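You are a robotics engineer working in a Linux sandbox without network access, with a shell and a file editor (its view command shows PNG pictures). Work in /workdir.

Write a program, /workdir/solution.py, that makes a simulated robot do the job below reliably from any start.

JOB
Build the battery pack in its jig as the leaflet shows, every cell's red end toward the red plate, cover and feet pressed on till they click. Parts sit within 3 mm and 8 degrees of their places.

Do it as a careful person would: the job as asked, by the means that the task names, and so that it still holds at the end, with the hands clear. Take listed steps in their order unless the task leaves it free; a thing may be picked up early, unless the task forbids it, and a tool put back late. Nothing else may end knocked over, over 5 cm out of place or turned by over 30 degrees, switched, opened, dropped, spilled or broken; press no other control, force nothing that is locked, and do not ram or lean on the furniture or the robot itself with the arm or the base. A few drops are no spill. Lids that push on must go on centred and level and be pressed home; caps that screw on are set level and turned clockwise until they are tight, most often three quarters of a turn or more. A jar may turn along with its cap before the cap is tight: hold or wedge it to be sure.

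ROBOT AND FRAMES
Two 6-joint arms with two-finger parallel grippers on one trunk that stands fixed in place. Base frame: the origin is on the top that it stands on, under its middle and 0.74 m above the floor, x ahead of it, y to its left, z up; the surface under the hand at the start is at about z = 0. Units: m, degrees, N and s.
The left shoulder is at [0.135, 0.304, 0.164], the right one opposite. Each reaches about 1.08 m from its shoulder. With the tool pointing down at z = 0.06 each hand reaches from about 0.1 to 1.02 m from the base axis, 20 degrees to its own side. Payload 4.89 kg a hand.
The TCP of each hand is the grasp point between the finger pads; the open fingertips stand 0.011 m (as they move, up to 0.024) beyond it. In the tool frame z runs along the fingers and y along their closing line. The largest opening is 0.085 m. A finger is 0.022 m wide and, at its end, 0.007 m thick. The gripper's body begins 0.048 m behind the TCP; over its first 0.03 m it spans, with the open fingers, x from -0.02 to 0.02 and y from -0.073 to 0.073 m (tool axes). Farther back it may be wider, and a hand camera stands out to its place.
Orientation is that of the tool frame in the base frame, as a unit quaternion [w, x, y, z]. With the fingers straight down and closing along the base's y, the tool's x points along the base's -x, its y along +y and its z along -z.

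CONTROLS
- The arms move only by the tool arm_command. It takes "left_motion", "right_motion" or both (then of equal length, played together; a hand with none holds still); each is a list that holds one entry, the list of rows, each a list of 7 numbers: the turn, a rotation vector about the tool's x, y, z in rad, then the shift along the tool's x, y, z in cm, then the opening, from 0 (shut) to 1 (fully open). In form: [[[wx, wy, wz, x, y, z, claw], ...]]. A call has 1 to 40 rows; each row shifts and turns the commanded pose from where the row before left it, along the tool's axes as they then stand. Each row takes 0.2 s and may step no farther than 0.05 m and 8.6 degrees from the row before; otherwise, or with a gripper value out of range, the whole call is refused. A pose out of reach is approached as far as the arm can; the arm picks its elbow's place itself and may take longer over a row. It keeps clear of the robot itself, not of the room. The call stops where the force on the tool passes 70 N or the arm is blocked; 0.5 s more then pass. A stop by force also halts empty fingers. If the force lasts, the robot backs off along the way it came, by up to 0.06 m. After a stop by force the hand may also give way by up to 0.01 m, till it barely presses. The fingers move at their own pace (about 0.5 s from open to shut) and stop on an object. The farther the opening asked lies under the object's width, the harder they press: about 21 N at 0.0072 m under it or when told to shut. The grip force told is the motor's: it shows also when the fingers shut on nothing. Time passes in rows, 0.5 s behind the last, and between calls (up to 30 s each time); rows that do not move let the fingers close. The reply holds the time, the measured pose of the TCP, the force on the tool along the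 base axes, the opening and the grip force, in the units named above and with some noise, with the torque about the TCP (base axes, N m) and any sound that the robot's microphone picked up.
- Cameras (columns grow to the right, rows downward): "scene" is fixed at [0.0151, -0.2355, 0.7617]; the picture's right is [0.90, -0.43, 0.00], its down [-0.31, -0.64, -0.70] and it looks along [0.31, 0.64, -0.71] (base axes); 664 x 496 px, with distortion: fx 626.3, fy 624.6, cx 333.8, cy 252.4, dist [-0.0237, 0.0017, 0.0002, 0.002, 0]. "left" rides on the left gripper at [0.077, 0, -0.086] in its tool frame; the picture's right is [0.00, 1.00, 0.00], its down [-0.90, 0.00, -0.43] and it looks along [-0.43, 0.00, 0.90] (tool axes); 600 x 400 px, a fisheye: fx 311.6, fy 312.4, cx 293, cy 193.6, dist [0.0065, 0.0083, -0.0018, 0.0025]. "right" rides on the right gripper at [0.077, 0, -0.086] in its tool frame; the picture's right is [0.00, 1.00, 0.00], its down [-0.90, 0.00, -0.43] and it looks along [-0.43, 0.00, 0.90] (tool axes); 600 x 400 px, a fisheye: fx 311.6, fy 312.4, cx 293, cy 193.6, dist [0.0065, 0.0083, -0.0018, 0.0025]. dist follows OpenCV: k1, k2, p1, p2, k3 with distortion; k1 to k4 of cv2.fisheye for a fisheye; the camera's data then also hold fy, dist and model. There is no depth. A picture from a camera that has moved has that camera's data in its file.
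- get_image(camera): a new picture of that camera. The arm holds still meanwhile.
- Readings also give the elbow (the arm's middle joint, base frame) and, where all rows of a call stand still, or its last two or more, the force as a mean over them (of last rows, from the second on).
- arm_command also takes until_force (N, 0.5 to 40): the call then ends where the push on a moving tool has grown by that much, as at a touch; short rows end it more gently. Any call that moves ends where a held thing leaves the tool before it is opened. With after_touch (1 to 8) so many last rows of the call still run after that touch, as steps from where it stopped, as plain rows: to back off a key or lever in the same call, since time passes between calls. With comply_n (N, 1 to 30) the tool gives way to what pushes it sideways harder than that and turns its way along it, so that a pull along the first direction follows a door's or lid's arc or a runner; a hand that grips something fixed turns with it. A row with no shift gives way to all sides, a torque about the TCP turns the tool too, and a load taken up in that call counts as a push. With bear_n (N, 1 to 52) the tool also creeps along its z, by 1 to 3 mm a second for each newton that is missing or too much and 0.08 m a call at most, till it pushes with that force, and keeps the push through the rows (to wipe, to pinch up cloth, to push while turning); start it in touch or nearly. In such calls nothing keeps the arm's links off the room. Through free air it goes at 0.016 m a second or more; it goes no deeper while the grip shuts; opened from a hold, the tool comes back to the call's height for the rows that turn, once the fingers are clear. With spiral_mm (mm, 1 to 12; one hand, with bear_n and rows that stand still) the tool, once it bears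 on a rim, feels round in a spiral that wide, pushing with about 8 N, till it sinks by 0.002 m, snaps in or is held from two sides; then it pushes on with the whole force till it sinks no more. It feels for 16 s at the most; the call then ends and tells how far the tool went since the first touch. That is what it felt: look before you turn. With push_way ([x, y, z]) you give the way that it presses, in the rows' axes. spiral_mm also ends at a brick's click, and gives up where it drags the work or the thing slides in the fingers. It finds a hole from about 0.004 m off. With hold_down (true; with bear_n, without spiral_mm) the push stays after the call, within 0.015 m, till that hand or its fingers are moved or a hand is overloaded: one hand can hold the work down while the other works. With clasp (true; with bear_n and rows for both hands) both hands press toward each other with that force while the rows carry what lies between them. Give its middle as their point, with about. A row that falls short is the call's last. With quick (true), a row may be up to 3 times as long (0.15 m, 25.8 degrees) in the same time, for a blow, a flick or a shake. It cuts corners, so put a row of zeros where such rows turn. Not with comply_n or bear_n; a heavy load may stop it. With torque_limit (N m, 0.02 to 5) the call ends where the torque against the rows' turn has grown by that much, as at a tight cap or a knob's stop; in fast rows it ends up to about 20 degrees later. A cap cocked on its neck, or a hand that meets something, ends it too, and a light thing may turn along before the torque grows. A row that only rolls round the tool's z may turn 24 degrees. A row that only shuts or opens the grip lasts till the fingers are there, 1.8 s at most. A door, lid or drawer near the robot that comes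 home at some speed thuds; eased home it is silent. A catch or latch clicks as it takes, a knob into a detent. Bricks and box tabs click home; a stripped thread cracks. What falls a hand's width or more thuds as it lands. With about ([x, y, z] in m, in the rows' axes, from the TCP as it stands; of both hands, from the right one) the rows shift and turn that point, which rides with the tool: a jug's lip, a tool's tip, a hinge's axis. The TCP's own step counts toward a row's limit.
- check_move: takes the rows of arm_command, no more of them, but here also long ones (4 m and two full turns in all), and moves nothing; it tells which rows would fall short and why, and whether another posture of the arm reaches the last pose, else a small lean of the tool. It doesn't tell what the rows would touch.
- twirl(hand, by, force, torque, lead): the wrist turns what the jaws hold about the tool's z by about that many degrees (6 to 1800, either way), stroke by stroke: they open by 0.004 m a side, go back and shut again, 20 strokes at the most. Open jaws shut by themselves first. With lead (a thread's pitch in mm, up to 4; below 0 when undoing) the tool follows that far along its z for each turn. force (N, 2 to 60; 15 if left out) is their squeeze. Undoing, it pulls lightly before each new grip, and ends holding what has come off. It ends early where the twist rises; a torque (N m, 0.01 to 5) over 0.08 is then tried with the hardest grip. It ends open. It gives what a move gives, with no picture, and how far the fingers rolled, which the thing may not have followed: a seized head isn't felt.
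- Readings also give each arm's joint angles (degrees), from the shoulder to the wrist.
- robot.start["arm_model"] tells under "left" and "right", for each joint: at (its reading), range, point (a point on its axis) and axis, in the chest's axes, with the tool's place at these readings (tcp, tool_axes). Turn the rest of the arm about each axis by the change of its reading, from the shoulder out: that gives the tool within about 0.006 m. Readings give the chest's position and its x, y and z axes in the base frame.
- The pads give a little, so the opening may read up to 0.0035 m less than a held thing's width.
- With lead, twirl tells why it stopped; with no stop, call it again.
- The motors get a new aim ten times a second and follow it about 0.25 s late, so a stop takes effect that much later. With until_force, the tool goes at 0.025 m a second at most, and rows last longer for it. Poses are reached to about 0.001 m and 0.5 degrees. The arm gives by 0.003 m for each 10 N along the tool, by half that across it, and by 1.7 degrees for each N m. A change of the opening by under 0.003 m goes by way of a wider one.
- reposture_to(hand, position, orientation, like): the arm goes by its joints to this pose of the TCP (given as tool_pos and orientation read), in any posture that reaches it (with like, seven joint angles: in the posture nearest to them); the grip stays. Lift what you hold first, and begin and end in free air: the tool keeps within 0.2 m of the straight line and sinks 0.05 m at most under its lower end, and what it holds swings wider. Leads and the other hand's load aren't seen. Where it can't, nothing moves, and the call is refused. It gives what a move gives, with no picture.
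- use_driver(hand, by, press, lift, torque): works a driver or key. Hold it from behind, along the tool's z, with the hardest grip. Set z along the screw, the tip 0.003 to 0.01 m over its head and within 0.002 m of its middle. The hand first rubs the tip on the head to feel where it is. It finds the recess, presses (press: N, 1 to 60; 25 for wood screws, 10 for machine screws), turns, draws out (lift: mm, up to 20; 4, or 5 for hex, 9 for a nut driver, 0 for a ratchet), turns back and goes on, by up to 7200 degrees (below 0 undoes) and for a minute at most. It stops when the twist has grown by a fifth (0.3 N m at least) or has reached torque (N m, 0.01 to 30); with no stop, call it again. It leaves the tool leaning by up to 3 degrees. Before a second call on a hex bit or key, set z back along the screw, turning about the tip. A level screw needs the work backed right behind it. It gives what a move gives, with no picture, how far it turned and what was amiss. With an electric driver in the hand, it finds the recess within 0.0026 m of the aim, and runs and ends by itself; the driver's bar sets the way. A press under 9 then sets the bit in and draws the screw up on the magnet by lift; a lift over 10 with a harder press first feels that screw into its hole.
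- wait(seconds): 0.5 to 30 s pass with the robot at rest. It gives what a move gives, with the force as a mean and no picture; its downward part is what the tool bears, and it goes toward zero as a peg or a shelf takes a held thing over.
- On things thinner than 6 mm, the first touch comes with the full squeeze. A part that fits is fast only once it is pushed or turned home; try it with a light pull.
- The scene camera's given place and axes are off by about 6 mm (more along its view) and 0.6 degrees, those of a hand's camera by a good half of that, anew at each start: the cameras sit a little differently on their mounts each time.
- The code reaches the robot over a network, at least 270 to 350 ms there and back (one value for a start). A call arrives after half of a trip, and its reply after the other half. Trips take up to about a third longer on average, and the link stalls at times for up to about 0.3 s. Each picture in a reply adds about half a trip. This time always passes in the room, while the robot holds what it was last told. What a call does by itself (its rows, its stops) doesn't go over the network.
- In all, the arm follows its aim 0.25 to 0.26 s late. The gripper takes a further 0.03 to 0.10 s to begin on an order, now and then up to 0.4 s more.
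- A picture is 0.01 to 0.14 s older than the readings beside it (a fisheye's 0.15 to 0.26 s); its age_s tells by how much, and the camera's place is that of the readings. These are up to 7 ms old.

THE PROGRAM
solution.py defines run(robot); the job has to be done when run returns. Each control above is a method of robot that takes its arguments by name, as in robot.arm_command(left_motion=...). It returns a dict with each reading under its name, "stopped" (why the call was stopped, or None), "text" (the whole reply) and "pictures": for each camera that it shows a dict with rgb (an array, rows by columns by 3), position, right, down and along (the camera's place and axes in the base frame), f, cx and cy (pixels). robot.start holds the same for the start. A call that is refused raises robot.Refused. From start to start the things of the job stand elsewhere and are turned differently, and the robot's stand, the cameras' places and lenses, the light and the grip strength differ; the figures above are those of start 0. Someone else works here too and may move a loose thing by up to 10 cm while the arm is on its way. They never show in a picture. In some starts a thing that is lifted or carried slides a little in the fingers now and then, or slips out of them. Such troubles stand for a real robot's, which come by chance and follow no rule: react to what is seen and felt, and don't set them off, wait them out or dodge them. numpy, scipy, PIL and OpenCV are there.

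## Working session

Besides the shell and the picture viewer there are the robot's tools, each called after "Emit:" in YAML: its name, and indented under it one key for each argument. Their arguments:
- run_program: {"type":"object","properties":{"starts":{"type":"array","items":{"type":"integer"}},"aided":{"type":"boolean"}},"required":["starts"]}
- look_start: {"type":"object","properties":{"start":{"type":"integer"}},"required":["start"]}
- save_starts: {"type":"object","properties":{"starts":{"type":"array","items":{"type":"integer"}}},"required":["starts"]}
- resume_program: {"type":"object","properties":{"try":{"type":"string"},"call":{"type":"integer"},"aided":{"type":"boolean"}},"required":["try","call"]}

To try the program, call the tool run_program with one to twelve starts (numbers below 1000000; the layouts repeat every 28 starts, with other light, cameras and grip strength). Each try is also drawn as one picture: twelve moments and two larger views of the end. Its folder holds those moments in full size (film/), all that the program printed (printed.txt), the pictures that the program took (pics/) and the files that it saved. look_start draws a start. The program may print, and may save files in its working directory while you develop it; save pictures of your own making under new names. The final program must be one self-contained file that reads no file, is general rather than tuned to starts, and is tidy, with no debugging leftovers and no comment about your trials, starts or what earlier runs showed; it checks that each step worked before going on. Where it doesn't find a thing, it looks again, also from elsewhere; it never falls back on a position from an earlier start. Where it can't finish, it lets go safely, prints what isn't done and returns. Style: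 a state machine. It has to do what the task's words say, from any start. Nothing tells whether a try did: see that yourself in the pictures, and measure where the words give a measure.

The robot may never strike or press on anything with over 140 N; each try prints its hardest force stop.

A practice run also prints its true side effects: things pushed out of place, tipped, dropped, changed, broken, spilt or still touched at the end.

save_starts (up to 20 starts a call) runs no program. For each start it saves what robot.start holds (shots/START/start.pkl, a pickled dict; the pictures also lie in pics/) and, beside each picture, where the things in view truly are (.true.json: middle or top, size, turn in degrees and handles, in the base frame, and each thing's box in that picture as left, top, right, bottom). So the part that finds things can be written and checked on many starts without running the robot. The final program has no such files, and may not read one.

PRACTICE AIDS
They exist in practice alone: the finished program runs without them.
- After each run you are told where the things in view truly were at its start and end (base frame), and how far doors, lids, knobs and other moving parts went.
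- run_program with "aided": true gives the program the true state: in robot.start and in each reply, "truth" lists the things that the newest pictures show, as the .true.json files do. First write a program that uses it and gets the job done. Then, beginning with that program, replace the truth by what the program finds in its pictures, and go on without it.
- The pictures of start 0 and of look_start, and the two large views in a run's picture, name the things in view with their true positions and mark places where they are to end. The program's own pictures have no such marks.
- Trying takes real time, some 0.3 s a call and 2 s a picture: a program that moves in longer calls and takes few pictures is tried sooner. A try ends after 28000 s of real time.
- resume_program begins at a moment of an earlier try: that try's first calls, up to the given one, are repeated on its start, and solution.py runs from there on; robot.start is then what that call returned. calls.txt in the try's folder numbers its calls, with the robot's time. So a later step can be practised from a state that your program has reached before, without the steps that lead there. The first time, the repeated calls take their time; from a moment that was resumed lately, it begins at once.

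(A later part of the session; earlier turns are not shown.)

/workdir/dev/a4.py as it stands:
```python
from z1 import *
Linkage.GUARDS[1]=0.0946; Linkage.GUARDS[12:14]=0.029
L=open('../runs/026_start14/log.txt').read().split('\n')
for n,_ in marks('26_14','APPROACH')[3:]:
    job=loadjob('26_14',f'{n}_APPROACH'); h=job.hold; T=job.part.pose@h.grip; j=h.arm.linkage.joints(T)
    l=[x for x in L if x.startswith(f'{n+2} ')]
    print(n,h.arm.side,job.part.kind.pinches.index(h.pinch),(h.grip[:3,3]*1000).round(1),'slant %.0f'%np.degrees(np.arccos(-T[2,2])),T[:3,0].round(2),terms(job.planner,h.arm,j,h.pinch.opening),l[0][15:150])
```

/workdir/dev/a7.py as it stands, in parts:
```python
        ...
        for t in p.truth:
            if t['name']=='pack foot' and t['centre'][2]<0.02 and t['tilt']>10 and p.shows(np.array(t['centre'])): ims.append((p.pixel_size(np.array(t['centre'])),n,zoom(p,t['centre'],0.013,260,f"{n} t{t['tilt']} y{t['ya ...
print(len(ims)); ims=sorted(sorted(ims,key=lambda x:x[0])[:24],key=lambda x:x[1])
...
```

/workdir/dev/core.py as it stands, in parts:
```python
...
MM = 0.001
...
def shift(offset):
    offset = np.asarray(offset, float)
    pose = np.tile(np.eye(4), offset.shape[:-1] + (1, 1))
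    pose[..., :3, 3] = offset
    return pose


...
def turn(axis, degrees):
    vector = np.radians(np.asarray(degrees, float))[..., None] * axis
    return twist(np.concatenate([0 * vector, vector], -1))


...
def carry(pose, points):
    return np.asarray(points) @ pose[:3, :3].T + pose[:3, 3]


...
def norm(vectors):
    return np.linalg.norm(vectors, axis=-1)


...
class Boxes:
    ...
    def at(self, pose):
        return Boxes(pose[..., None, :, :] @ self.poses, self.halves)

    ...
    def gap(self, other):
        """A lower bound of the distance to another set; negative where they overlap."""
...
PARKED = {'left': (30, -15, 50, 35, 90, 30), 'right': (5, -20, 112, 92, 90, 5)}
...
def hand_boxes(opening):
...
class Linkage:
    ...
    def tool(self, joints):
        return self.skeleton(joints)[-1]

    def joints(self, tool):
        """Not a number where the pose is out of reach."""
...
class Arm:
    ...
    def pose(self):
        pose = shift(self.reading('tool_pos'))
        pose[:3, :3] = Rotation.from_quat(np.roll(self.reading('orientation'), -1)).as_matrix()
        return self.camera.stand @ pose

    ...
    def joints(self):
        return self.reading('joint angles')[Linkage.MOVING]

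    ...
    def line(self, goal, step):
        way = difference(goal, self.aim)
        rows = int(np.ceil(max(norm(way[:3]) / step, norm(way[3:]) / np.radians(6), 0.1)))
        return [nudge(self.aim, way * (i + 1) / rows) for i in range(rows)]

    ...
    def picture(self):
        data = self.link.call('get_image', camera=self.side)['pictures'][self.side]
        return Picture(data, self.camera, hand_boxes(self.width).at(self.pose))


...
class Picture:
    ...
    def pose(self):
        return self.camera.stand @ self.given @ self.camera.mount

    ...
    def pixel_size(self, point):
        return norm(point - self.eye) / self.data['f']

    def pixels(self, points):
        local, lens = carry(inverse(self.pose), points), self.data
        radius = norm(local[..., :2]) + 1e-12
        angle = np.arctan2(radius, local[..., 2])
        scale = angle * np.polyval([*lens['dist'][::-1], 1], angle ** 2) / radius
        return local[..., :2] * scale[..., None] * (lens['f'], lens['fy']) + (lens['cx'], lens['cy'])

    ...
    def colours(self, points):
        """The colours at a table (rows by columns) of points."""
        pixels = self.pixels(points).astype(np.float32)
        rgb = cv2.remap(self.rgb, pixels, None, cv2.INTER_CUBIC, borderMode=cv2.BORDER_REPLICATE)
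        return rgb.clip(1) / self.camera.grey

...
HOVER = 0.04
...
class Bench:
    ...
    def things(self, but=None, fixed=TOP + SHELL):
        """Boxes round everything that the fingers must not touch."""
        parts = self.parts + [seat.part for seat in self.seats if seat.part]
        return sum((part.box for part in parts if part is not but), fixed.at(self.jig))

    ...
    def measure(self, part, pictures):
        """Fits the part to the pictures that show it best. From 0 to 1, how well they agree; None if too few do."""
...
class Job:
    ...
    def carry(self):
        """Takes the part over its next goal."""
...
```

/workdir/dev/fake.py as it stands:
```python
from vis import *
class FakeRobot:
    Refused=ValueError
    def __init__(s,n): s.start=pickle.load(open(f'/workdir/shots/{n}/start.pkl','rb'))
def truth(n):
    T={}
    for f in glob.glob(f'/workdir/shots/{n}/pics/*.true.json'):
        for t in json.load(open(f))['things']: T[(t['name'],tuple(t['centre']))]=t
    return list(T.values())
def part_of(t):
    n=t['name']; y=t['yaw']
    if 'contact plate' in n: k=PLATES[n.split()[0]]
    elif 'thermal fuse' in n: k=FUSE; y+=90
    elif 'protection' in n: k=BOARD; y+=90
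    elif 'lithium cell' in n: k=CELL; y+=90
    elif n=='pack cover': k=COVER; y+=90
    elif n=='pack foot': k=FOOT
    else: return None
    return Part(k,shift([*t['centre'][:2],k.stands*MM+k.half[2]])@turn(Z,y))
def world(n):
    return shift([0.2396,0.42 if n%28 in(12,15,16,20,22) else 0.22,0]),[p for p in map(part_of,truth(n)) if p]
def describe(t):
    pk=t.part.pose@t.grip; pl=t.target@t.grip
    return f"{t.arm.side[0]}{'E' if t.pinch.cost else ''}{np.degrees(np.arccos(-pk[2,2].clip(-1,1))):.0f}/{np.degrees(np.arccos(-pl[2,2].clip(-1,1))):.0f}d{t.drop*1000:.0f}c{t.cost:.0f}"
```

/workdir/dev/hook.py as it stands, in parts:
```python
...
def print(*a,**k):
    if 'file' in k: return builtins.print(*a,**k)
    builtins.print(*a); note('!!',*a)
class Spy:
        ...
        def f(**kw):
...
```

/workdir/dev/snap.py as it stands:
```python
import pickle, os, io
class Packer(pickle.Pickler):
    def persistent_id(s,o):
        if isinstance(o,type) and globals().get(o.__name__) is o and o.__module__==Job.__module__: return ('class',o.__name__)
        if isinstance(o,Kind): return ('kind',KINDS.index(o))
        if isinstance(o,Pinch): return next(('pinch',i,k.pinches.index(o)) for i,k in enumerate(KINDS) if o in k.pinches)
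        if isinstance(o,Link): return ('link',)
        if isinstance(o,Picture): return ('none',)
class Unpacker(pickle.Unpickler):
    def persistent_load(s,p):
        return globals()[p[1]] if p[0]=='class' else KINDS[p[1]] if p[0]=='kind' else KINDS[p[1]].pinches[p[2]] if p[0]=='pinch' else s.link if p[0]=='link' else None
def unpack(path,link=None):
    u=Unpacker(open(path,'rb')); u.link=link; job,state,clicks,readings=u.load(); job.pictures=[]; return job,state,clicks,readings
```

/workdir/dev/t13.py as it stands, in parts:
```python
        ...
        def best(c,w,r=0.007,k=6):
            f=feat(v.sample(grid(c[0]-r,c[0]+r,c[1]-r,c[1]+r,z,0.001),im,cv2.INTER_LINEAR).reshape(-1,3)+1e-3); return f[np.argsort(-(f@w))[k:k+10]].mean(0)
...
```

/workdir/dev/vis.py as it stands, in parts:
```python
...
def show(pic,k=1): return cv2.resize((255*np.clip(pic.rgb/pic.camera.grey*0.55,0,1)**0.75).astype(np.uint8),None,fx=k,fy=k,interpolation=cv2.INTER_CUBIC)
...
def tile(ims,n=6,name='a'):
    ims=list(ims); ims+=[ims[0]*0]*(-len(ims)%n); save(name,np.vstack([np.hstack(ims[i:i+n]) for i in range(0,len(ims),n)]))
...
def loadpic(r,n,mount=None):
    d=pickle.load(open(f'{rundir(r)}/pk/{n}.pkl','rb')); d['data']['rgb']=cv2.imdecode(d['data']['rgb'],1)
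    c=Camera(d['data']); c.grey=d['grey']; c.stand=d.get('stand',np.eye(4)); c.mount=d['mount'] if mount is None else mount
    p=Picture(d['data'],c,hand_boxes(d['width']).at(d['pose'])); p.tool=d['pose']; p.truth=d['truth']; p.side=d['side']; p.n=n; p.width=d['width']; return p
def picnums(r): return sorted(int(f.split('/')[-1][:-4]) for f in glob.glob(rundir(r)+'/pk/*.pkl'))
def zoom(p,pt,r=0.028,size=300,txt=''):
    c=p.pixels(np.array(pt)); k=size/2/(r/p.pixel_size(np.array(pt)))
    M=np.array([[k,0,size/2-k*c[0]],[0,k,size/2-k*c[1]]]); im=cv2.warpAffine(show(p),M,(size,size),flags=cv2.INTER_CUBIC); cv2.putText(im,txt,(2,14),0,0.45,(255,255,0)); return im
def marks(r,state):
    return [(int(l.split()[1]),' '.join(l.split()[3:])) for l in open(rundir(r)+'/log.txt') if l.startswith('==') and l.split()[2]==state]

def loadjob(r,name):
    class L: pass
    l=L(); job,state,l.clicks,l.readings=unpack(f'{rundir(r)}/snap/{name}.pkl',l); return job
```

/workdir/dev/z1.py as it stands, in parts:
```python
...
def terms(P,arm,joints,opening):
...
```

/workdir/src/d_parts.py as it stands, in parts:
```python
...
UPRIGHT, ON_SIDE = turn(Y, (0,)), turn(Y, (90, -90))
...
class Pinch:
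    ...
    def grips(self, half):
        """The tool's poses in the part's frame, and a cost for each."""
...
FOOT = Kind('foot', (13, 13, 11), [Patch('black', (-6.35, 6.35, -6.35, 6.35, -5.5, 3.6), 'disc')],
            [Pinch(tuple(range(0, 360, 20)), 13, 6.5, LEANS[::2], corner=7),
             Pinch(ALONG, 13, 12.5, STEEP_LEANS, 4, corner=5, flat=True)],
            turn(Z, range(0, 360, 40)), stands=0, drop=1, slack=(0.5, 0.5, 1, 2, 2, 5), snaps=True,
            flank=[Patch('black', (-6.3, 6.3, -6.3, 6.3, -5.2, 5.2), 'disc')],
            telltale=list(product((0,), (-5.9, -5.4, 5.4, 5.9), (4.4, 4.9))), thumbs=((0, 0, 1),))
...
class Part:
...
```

View /workdir/view/a.png

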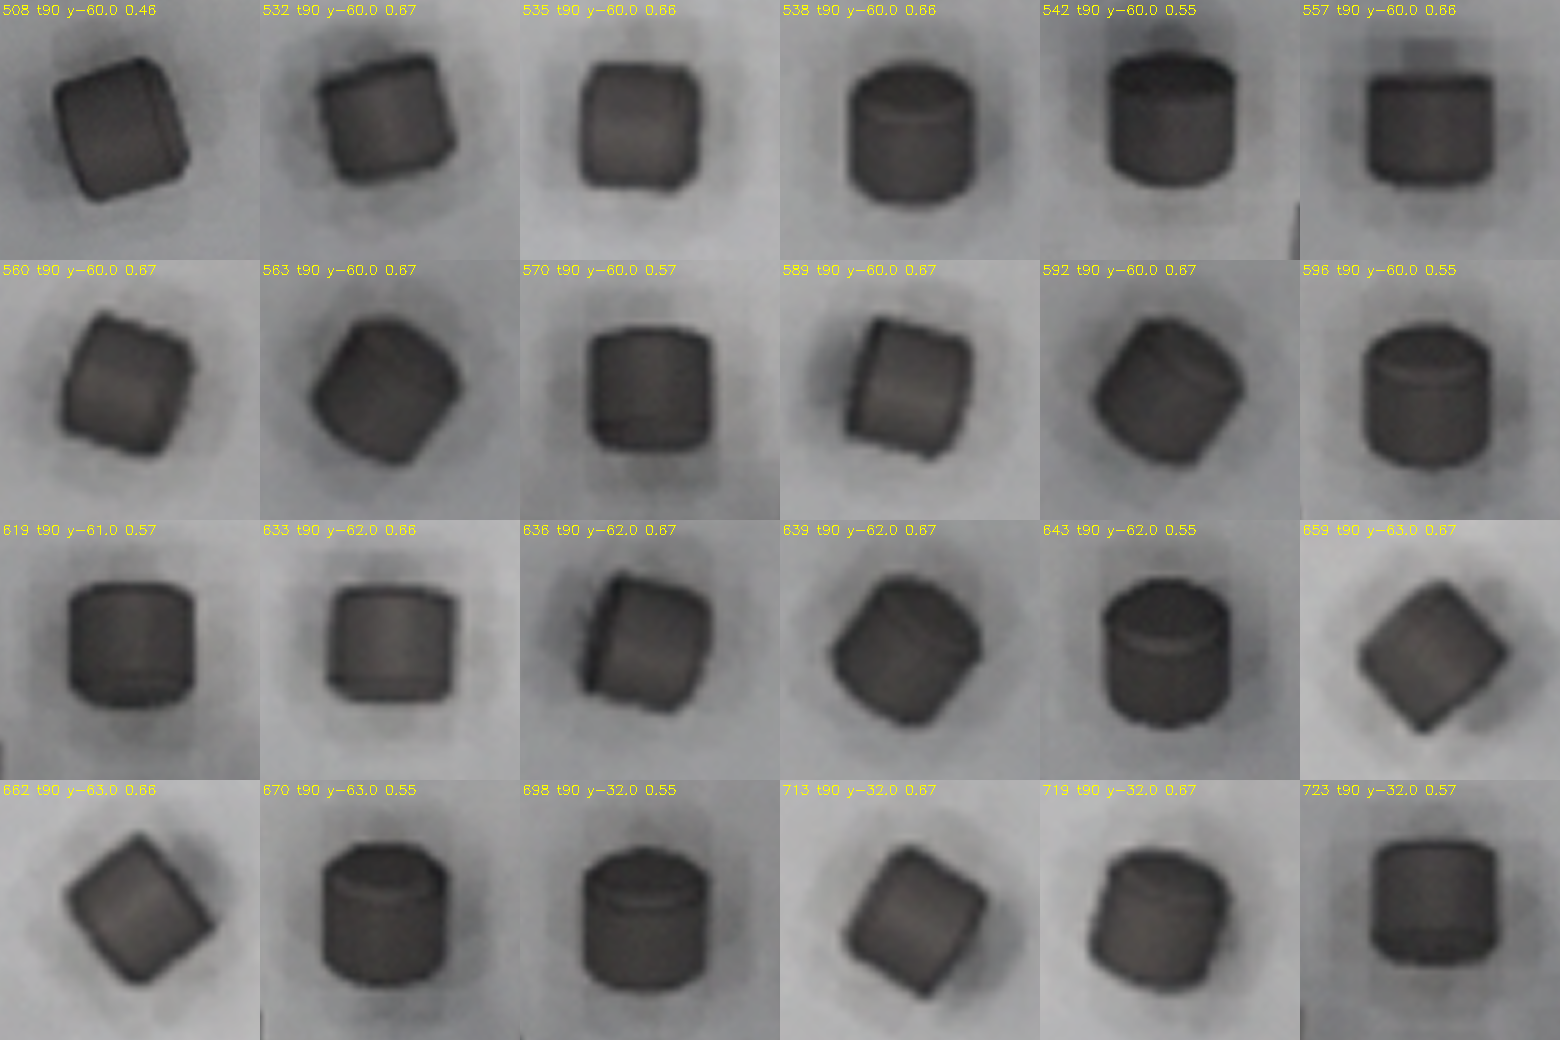

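```bash
cd /workdir/dev; sed -i 's/026_start14/028_start42/; s/26_14/28_42/g' a4.py; python3 a4.py | cut -c1-190 | tail -15; cat > a8.py <<'E'
from z1 import *
job=loadjob('28_31','556_FINISH'); R=job.arms[1]; print(R.linkage.tool(np.array(PARKED['right'],float))[:3,3], R.camera.stand.round(4))
job=loadjob('28_42',f"{marks('28_42','APPROACH')[3][0]}_APPROACH"); part=job.part; P=job.planner; R=job.arms[1]; pin=part.kind.pinches[2]
print(part.pose[:3,3])
g,c=pin.grips(part.kind.half); T=part.pose@g
lifted=P.lifted(R,T,0.041,pin.opening)
for i in range(len(g)):
    if T[i,0,2]<-0.6: print(np.degrees(np.arccos(-T[i,2,2])).round(), T[i,2,0].round(1), [terms(P,R,R.linkage.joints(t),pin.opening) for t in (T[i],T[i]@shift(-HOVER*Z),lifted[i])], (hand_boxes(pin.opening).at(T[i]).gap(job.bench.things(but=part))*1000).round(1))
ims=[]
for r in ('28_28','28_31','28_33','28_36'):
    n=picnums(r)[-1]; p=loadpic(r,n); ims.append(show(p))
tile(ims,2)
E
python3 a8.py
```

```text
184 right 1 [14.5 -0.  21.1] slant 40 [ 0.71 -0.29 -0.64] between((13), (1))=-6 {'right_motion': 30} right hand would fall short: row 29 (row 29: the arm would meet the robot's body; short b
189 left 2 [17.9  0.  19.4] slant 35 [-0.76  0.31  0.57] own12,1=-4 {'left_motion': 23} left hand would fall short: row 22, 23 (row 22: the arm would meet the robot's body; short by 0.024 m 
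194 left 2 [17.9 -0.  19.4] slant 35 [ 0.76 -0.31 -0.57] own13,1=-4 {'left_motion': 27} left hand would fall short: row 26, 27 (row 26: the arm would meet the robot's body; short by 0.025 m 
199 left 2 [19.1  0.  18.1] slant 40 [-0.71  0.29  0.64] own12,1=-1 {'left_motion': 24} left hand would fall short: row 23, 24 (row 23: the arm would meet the robot's body; short by 0.024 m 
204 right 2 [20.2  0.  16.6] slant 45 [-0.65  0.27  0.71] between((15), (1))=1 {'right_motion': 30} right hand would fall short: row 29 (row 29: the arm would meet the robot's body; short by
209 right 2 [16.5 -0.  20.6] slant 30 [ 0.8  -0.33 -0.5 ] between((13), (1))=-7 {'right_motion': 31} right hand would fall short: row 30, 31 (row 30: the arm would meet the robot's body; sho
214 right 2 [16.5  0.  20.6] slant 30 [-0.8   0.33  0.5 ] between((12), (1))=-7 {'right_motion': 31} right hand would fall short: row 30, 31 (row 30: the arm would meet the robot's body; sho
219 left 2 [20.2  0.  16.6] slant 45 [-0.65  0.27  0.71] own15,1=1 {'left_motion': 23} left hand would fall short: row 22 (row 22: the arm would meet the robot's body; short by 0.019 m and 0
224 right 2 [21.2  0.  15. ] slant 50 [-0.59  0.25  0.77] between((15), (1))=1 {'right_motion': 29} right hand would fall short: row 29 (row 29: the arm would meet the robot's body; short by
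229 right 2 [17.9 -0.  19.4] slant 35 [ 0.76 -0.31 -0.57] between((13), (1))=-4 {'right_motion': 30} right hand would fall short: row 29 (row 29: the arm would meet the robot's body; short b
234 left 2 [21.2  0.  15. ] slant 50 [-0.59  0.25  0.77] room7=0 {'left_motion': 24} left hand would fall short: row 23 (row 23: the arm would meet the robot's body; short by 0.018 m and 0.0
239 right 2 [21.9  0.  13.4] slant 55 [-0.53  0.22  0.82] between((15), (1))=2 {'right_motion': 29} right hand would fall short: row 29 (row 29: the arm would meet the robot's body; short by
244 right 2 [17.9  0.  19.4] slant 35 [-0.76  0.31  0.57] between((12), (1))=-4 {'right_motion': 30} right hand would fall short: row 29 (row 29: the arm would meet the robot's body; short b
249 left 2 [21.9  0.  13.4] slant 55 [-0.53  0.22  0.82] room7=-2 {'left_motion': 24} left hand would fall short: row 23 (row 23: the arm would meet the robot's body; short by 0.017 m and 0.
254 right 2 [19.1  0.  18.1] slant 40 [-0.71  0.29  0.64] between((12), (1))=-1 {'right_motion': 30} right hand would fall short: row 29 (row 29: the arm would meet the robot's body; short b
[ 0.39350561 -0.25631893  0.30778876] [[ 1.     -0.0011  0.      0.0006]
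 [ 0.0011  1.      0.     -0.0006]
 [ 0.      0.      1.      0.    ]
 [ 0.      0.      0.      1.    ]]
[0.16126015 0.47860101 0.01325   ]
45.0 0.7 ['between((15), (0))=9', 'between((15), (1))=26', 'between((15), (1))=3'] 7.6
50.0 0.8 ['between((15), (0))=10', 'between((15), (1))=28', 'between((15), (1))=3'] 6.8
55.0 0.8 ['bench=3', 'travel=18', 'between((15), (1))=4'] 6.1
55.0 -0.8 ['bench=-38', 'bench=-15', 'bench=3'] -16.2
50.0 -0.8 ['bench=-26', 'bench=-0', 'between((16), (1))=3'] -5.3
45.0 -0.7 ['bench=-14', 'bench=15', 'between((16), (1))=3'] 4.9
```

View /workdir/view/a.png

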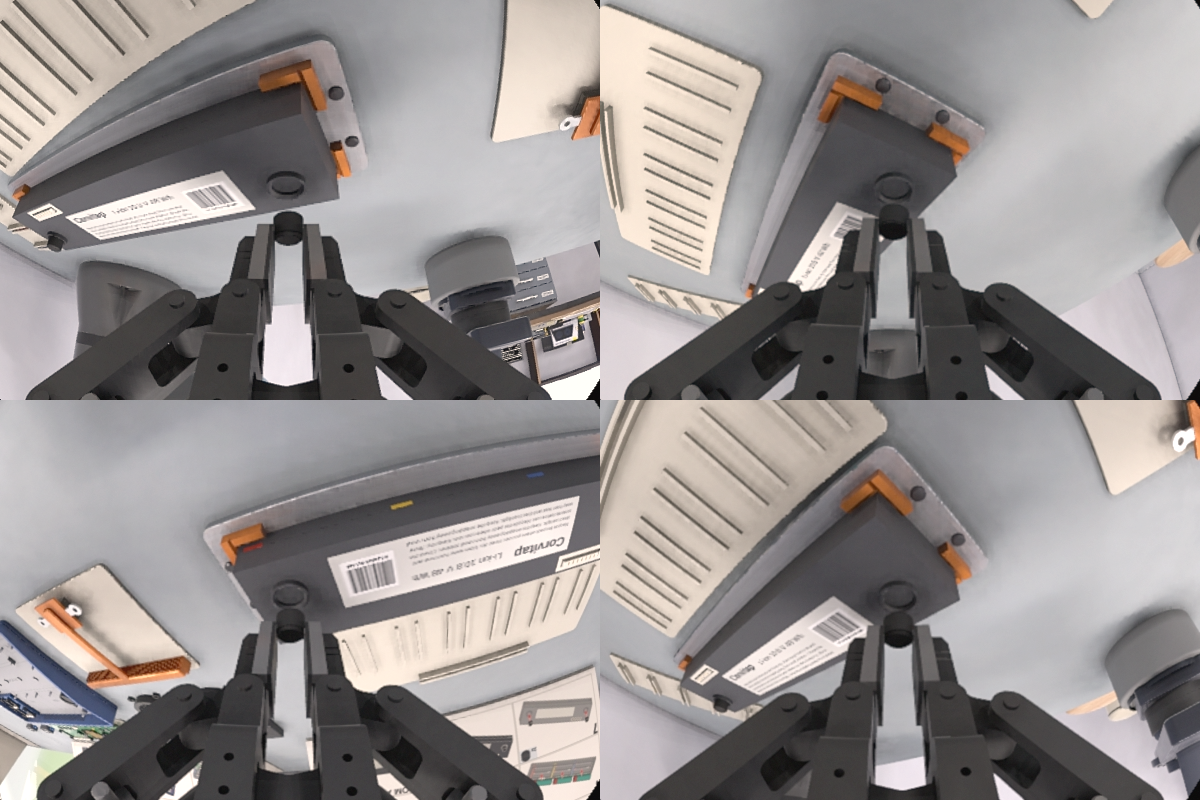

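```bash
cd /workdir/dev; cat > a9.py <<'E'
from vis import *
r='24_16'; S=[n for n,s in marks(r,'SEARCH') if n>500]; Pn=[n for n,s in marks(r,'PLAN') if n>500]; ims=[]
job=loadjob(r,'719_PLAN'); b=job.bench; b.parts=[]
for s in S:
    e=min(n for n in Pn if n>s); pics=[loadpic(r,n) for n in picnums(r) if s<n<=e]
    t=[t for p in pics for t in p.truth if t['name']=='pack foot' and t['tilt']==90]
    if not t: continue
    t=t[0]; best=None
    for yw in (0,45,90,135):
        part=Part(FOOT,shift(t['centre'])@turn(Z,yw)@ON_SIDE[0],True); sc=b.measure(part,pics)
        if sc and (best is None or sc>best[0]): best=(sc,part)
    if not best: continue
    pose=best[1].pose
    def change(way):
        points = carry(way, np.array([*FOOT.telltale, (0, 0, 0)]) * MM)
        lights = np.log([picture.colours(points[None])[0].mean(-1) for picture in pics])
        return abs(lights - np.median(lights, 1, keepdims=True)).mean(1).round(3)
    print(s,t['yaw'],round(best[0],2),pose[:3,2].round(2),change(pose),change(pose@turn(X,180)))
    for p in pics[:3]:
        im=zoom(p,pose[:3,3],0.013,200,str(p.n)); c=p.pixels(pose[:3,3]); k=100/(0.013/p.pixel_size(pose[:3,3])); u=(p.pixels(carry(pose,[0,0,0.011]))-c)*k+100
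        cv2.line(im,(100,100),tuple(np.int32(u)),(255,0,0),1); ims.append(im)
tile(ims,9)
E
python3 a9.py
```

```text
529 -60.0 0.92 [-0.86 -0.51 -0.  ] [0.237 0.292 0.219] [0.254 0.192 0.178]
554 -60.0 0.93 [-0.87 -0.5   0.  ] [0.211 0.227 0.323] [0.218 0.193 0.103]
583 -60.0 0.94 [-0.87 -0.49 -0.  ] [0.214 0.215 0.403] [0.255 0.298 0.193]
606 -61.0 0.91 [-0.88 -0.47  0.  ] [0.355 0.223 0.409] [0.231 0.241 0.12 ]
630 -62.0 0.93 [0.89 0.46 0.  ] [0.179 0.379 0.235] [0.17  0.182 0.268]
656 -63.0 0.93 [-0.89 -0.46  0.  ] [0.265 0.21  0.419] [0.247 0.222 0.155]
680 -32.0 0.93 [-0.53 -0.85  0.  ] [0.225 0.236 0.362] [0.188 0.314 0.176]
710 -32.0 0.91 [-0.52 -0.85 -0.  ] [0.218 0.264 0.333] [0.24  0.262 0.186]
```

View /workdir/view/a.png

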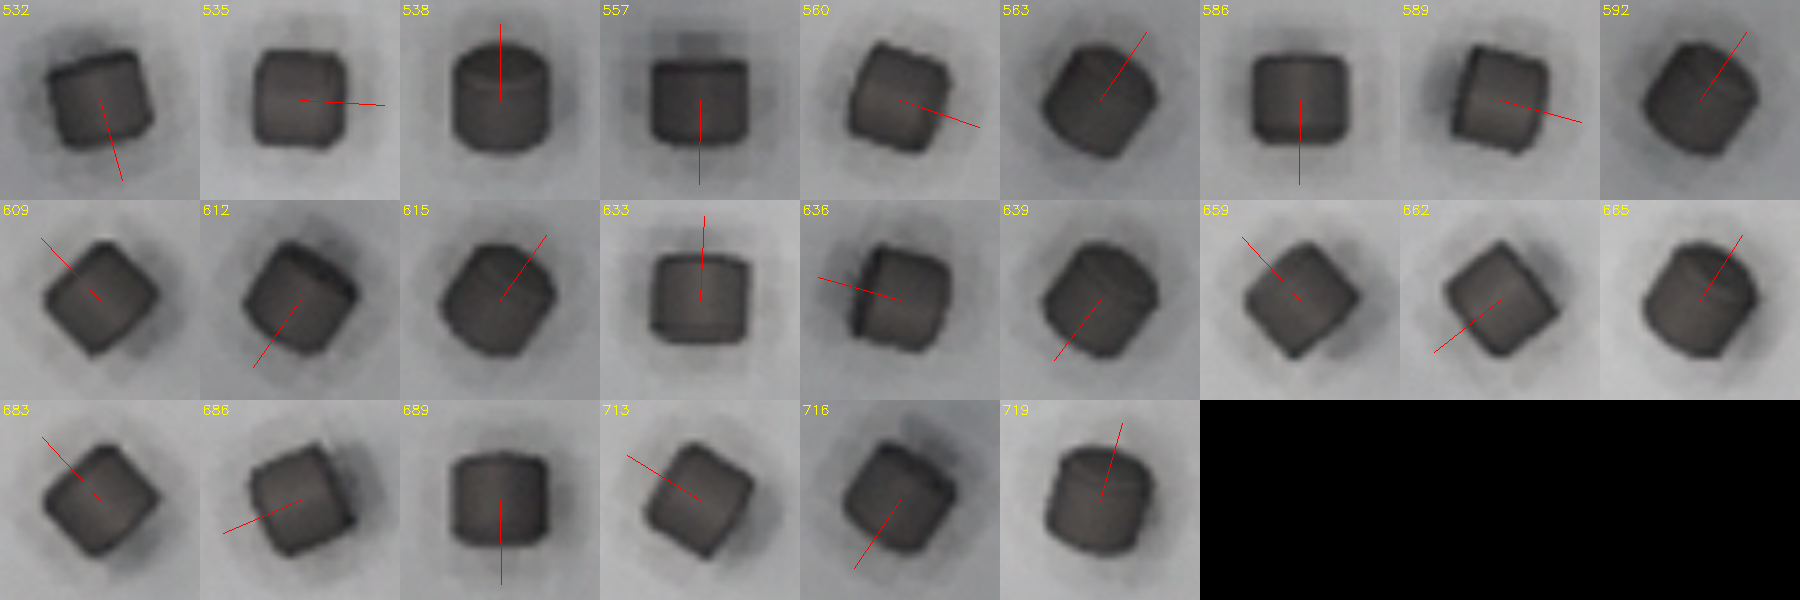

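```bash
cd /workdir/dev; cat > b1.py <<'E'
from vis import *
def rings(R,c,h):
    a=np.arange(0,6.28,0.13)
    return np.array([(r*np.cos(t),r*np.sin(t),z) for r,z in ((R,-5.5),(R,5.5-h),(R-c,5.5)) for t in a])*MM
def misfit(pose,pic,R=6.4,c=1.2,h=1.6,sig=0.6):
    k=4; n=int(0.0125/pic.pixel_size(pose[:3,3]))*2+1; ce=pic.pixels(pose[:3,3])
    light=cv2.resize(cv2.getRectSubPix(pic.rgb.mean(-1),(n+4,n+4),tuple(ce)),None,fx=k,fy=k,interpolation=cv2.INTER_CUBIC)
    ring=(pic.pixels(carry(pose,rings(R,c,h)))-ce+n/2)*k-0.5
    mask=np.zeros((n*k,n*k),np.uint8); cv2.fillConvexPoly(mask,cv2.convexHull(np.int32(ring*16)),255,cv2.LINE_AA,4)
    mask=cv2.GaussianBlur(np.float32(mask),(0,0),sig*k)
    lo,hi=np.percentile(light,(10,70)); f=lambda v:np.clip(v,0.25,0.75)
    return 1-cv2.matchTemplate(f(np.float32((light-lo)/(hi-lo))),f(1-mask/255),cv2.TM_CCOEFF_NORMED).max()
D=[]
r='24_16'; S=[n for n,s in marks(r,'SEARCH') if n>500]; Pn=[n for n,s in marks(r,'PLAN') if n>500]
job=loadjob(r,'719_PLAN'); b=job.bench; b.parts=[]
for s in S:
    e=min(n for n in Pn if n>s); pics=[loadpic(r,n) for n in picnums(r) if s<n<=e]
    t=[t for p in pics for t in p.truth if t['name']=='pack foot' and t['tilt']==90]
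    if not t: continue
    t=t[0]; best=None
    for yw in (0,45,90,135):
        part=Part(FOOT,shift(t['centre'])@turn(Z,yw)@ON_SIDE[0],True); sc=b.measure(part,pics)
        if sc and (best is None or sc>best[0]): best=(sc,part)
    pose=best[1].pose
    if pose[0,2]>0: pose=pose@turn(X,180)
    D.append(('side',pose,pics))
for r in ('28_31','28_33','28_28','28_36','28_38','28_45','26_22','26_15','26_12'):
    for n,s in marks(r,'GRASP'):
        if s.startswith('foot'):
            job=loadjob(r,f'{n}_GRASP'); pose=job.part.pose; p=loadpic(r,n); t=min(p.truth,key=lambda t:norm(np.array(t['centre'])-pose[:3,3]))
            if t['tilt']==180: D.append(('inv',pose@turn(X,180),[loadpic(r,m) for m in (519,522,525,529)]))
            else: D.append(('up',pose,[p]))
for kw in ({},dict(c=1.5,h=1.5),dict(c=1,h=2),dict(c=1.5,h=2),dict(R=6.5,c=1.5,h=2),dict(R=6.3,c=1,h=1.5),dict(sig=0.8,c=1.5,h=2)):
    out={}
    for tag,pose,pics in D:
        m=np.array([[misfit(w,p,**kw) for p in pics] for w in (pose,pose@turn(X,180))])
        out.setdefault(tag,[]).append(np.log(m[1]/m[0]).mean() if tag!='inv' else np.log(m[1]/m[0]).round(2)); out.setdefault('m',[]).append(m[0].mean())
    print(kw,'m %.4f'%np.mean(out['m']),'side',np.round(out['side'],2),'up',np.round(out['up'],2),'inv',out['inv'])
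E
python3 b1.py
```

```text
{} m 0.0416 side [0.14 0.19 0.08 0.1  0.16 0.04 0.01 0.02] up [-0.01  0.82  0.03  0.03  0.41 -0.04  0.48 -0.03  0.85 -0.14 -0.08 -0.06  0.03  0.11  0.64  0.06  0.24 -0.07  0.01] inv [array([ 0.11,  0.23, -0.88, -0.76], dtype=float32)]
{'c': 1.5, 'h': 1.5} m 0.0408 side [0.15 0.22 0.11 0.09 0.18 0.04 0.01 0.03] up [-0.02  1.13  0.03  0.03  0.62 -0.03  0.81 -0.03  0.94 -0.12 -0.08 -0.05  0.02  0.1   0.84  0.13  0.25 -0.06  0.03] inv [array([ 0.1 ,  0.18, -0.83, -0.82], dtype=float32)]
{'c': 1, 'h': 2} m 0.0440 side [0.13 0.18 0.06 0.11 0.15 0.05 0.01 0.02] up [-0.03  0.6  -0.09  0.    0.28 -0.1   0.31 -0.07  0.69 -0.14 -0.11 -0.06 -0.04  0.04  0.43 -0.12  0.16 -0.09 -0.12] inv [array([ 0.14,  0.41, -0.72, -0.57], dtype=float32)]
{'c': 1.5, 'h': 2} m 0.0425 side [0.18 0.24 0.12 0.15 0.22 0.06 0.01 0.04] up [ 0.03  1.28  0.13  0.02  0.72 -0.09  0.94 -0.07  1.11 -0.12 -0.11 -0.08  0.14  0.19  0.98  0.22  0.5  -0.09  0.03] inv [array([ 0.14,  0.41, -1.04, -0.9 ], dtype=float32)]
{'R': 6.5, 'c': 1.5, 'h': 2} m 0.0390 side [0.2  0.28 0.13 0.15 0.24 0.06 0.01 0.04] up [ 0.11  1.15  0.34  0.05  0.77 -0.02  0.79 -0.03  1.24 -0.02 -0.1  -0.03  0.39  0.29  0.98  0.48  0.64 -0.07  0.13] inv [array([ 0.13,  0.17, -1.33, -1.05], dtype=float32)]
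{'R': 6.3, 'c': 1, 'h': 1.5} m 0.0461 side [0.1  0.13 0.05 0.07 0.11 0.04 0.01 0.02] up [-0.06  0.62 -0.12  0.01  0.23 -0.07  0.35 -0.05  0.57 -0.16 -0.08 -0.07 -0.13 -0.    0.42 -0.19  0.06 -0.08 -0.07] inv [array([ 0.09,  0.26, -0.57, -0.45], dtype=float32)]
{'sig': 0.8, 'c': 1.5, 'h': 2} m 0.0406 side [0.19 0.24 0.11 0.16 0.23 0.05 0.01 0.04] up [ 0.03  1.39  0.13  0.01  0.77 -0.09  1.02 -0.08  1.17 -0.14 -0.11 -0.08  0.14  0.19  1.05  0.22  0.51 -0.09  0.02] inv [array([ 0.14,  0.44, -1.09, -0.94], dtype=float32)]
```

View /workdir/runs/028_start48/film.png

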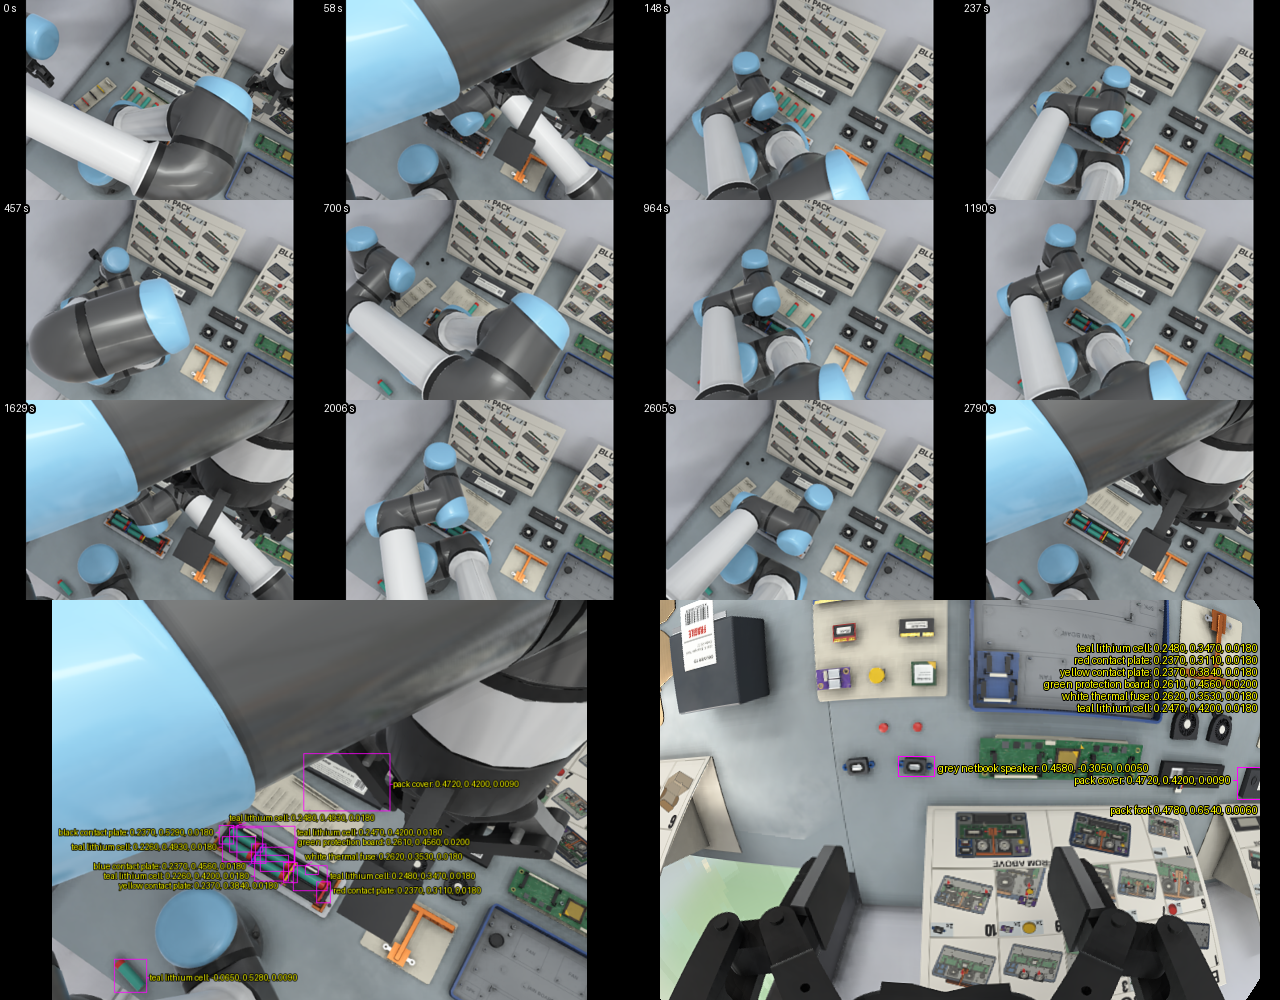

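```bash
cd /workdir; grep -n -i "trunk" -r dev/src_v1 dev/p[1-4].py dev/base0.py | cut -c1-200 | head
```

```text
(no output)
```

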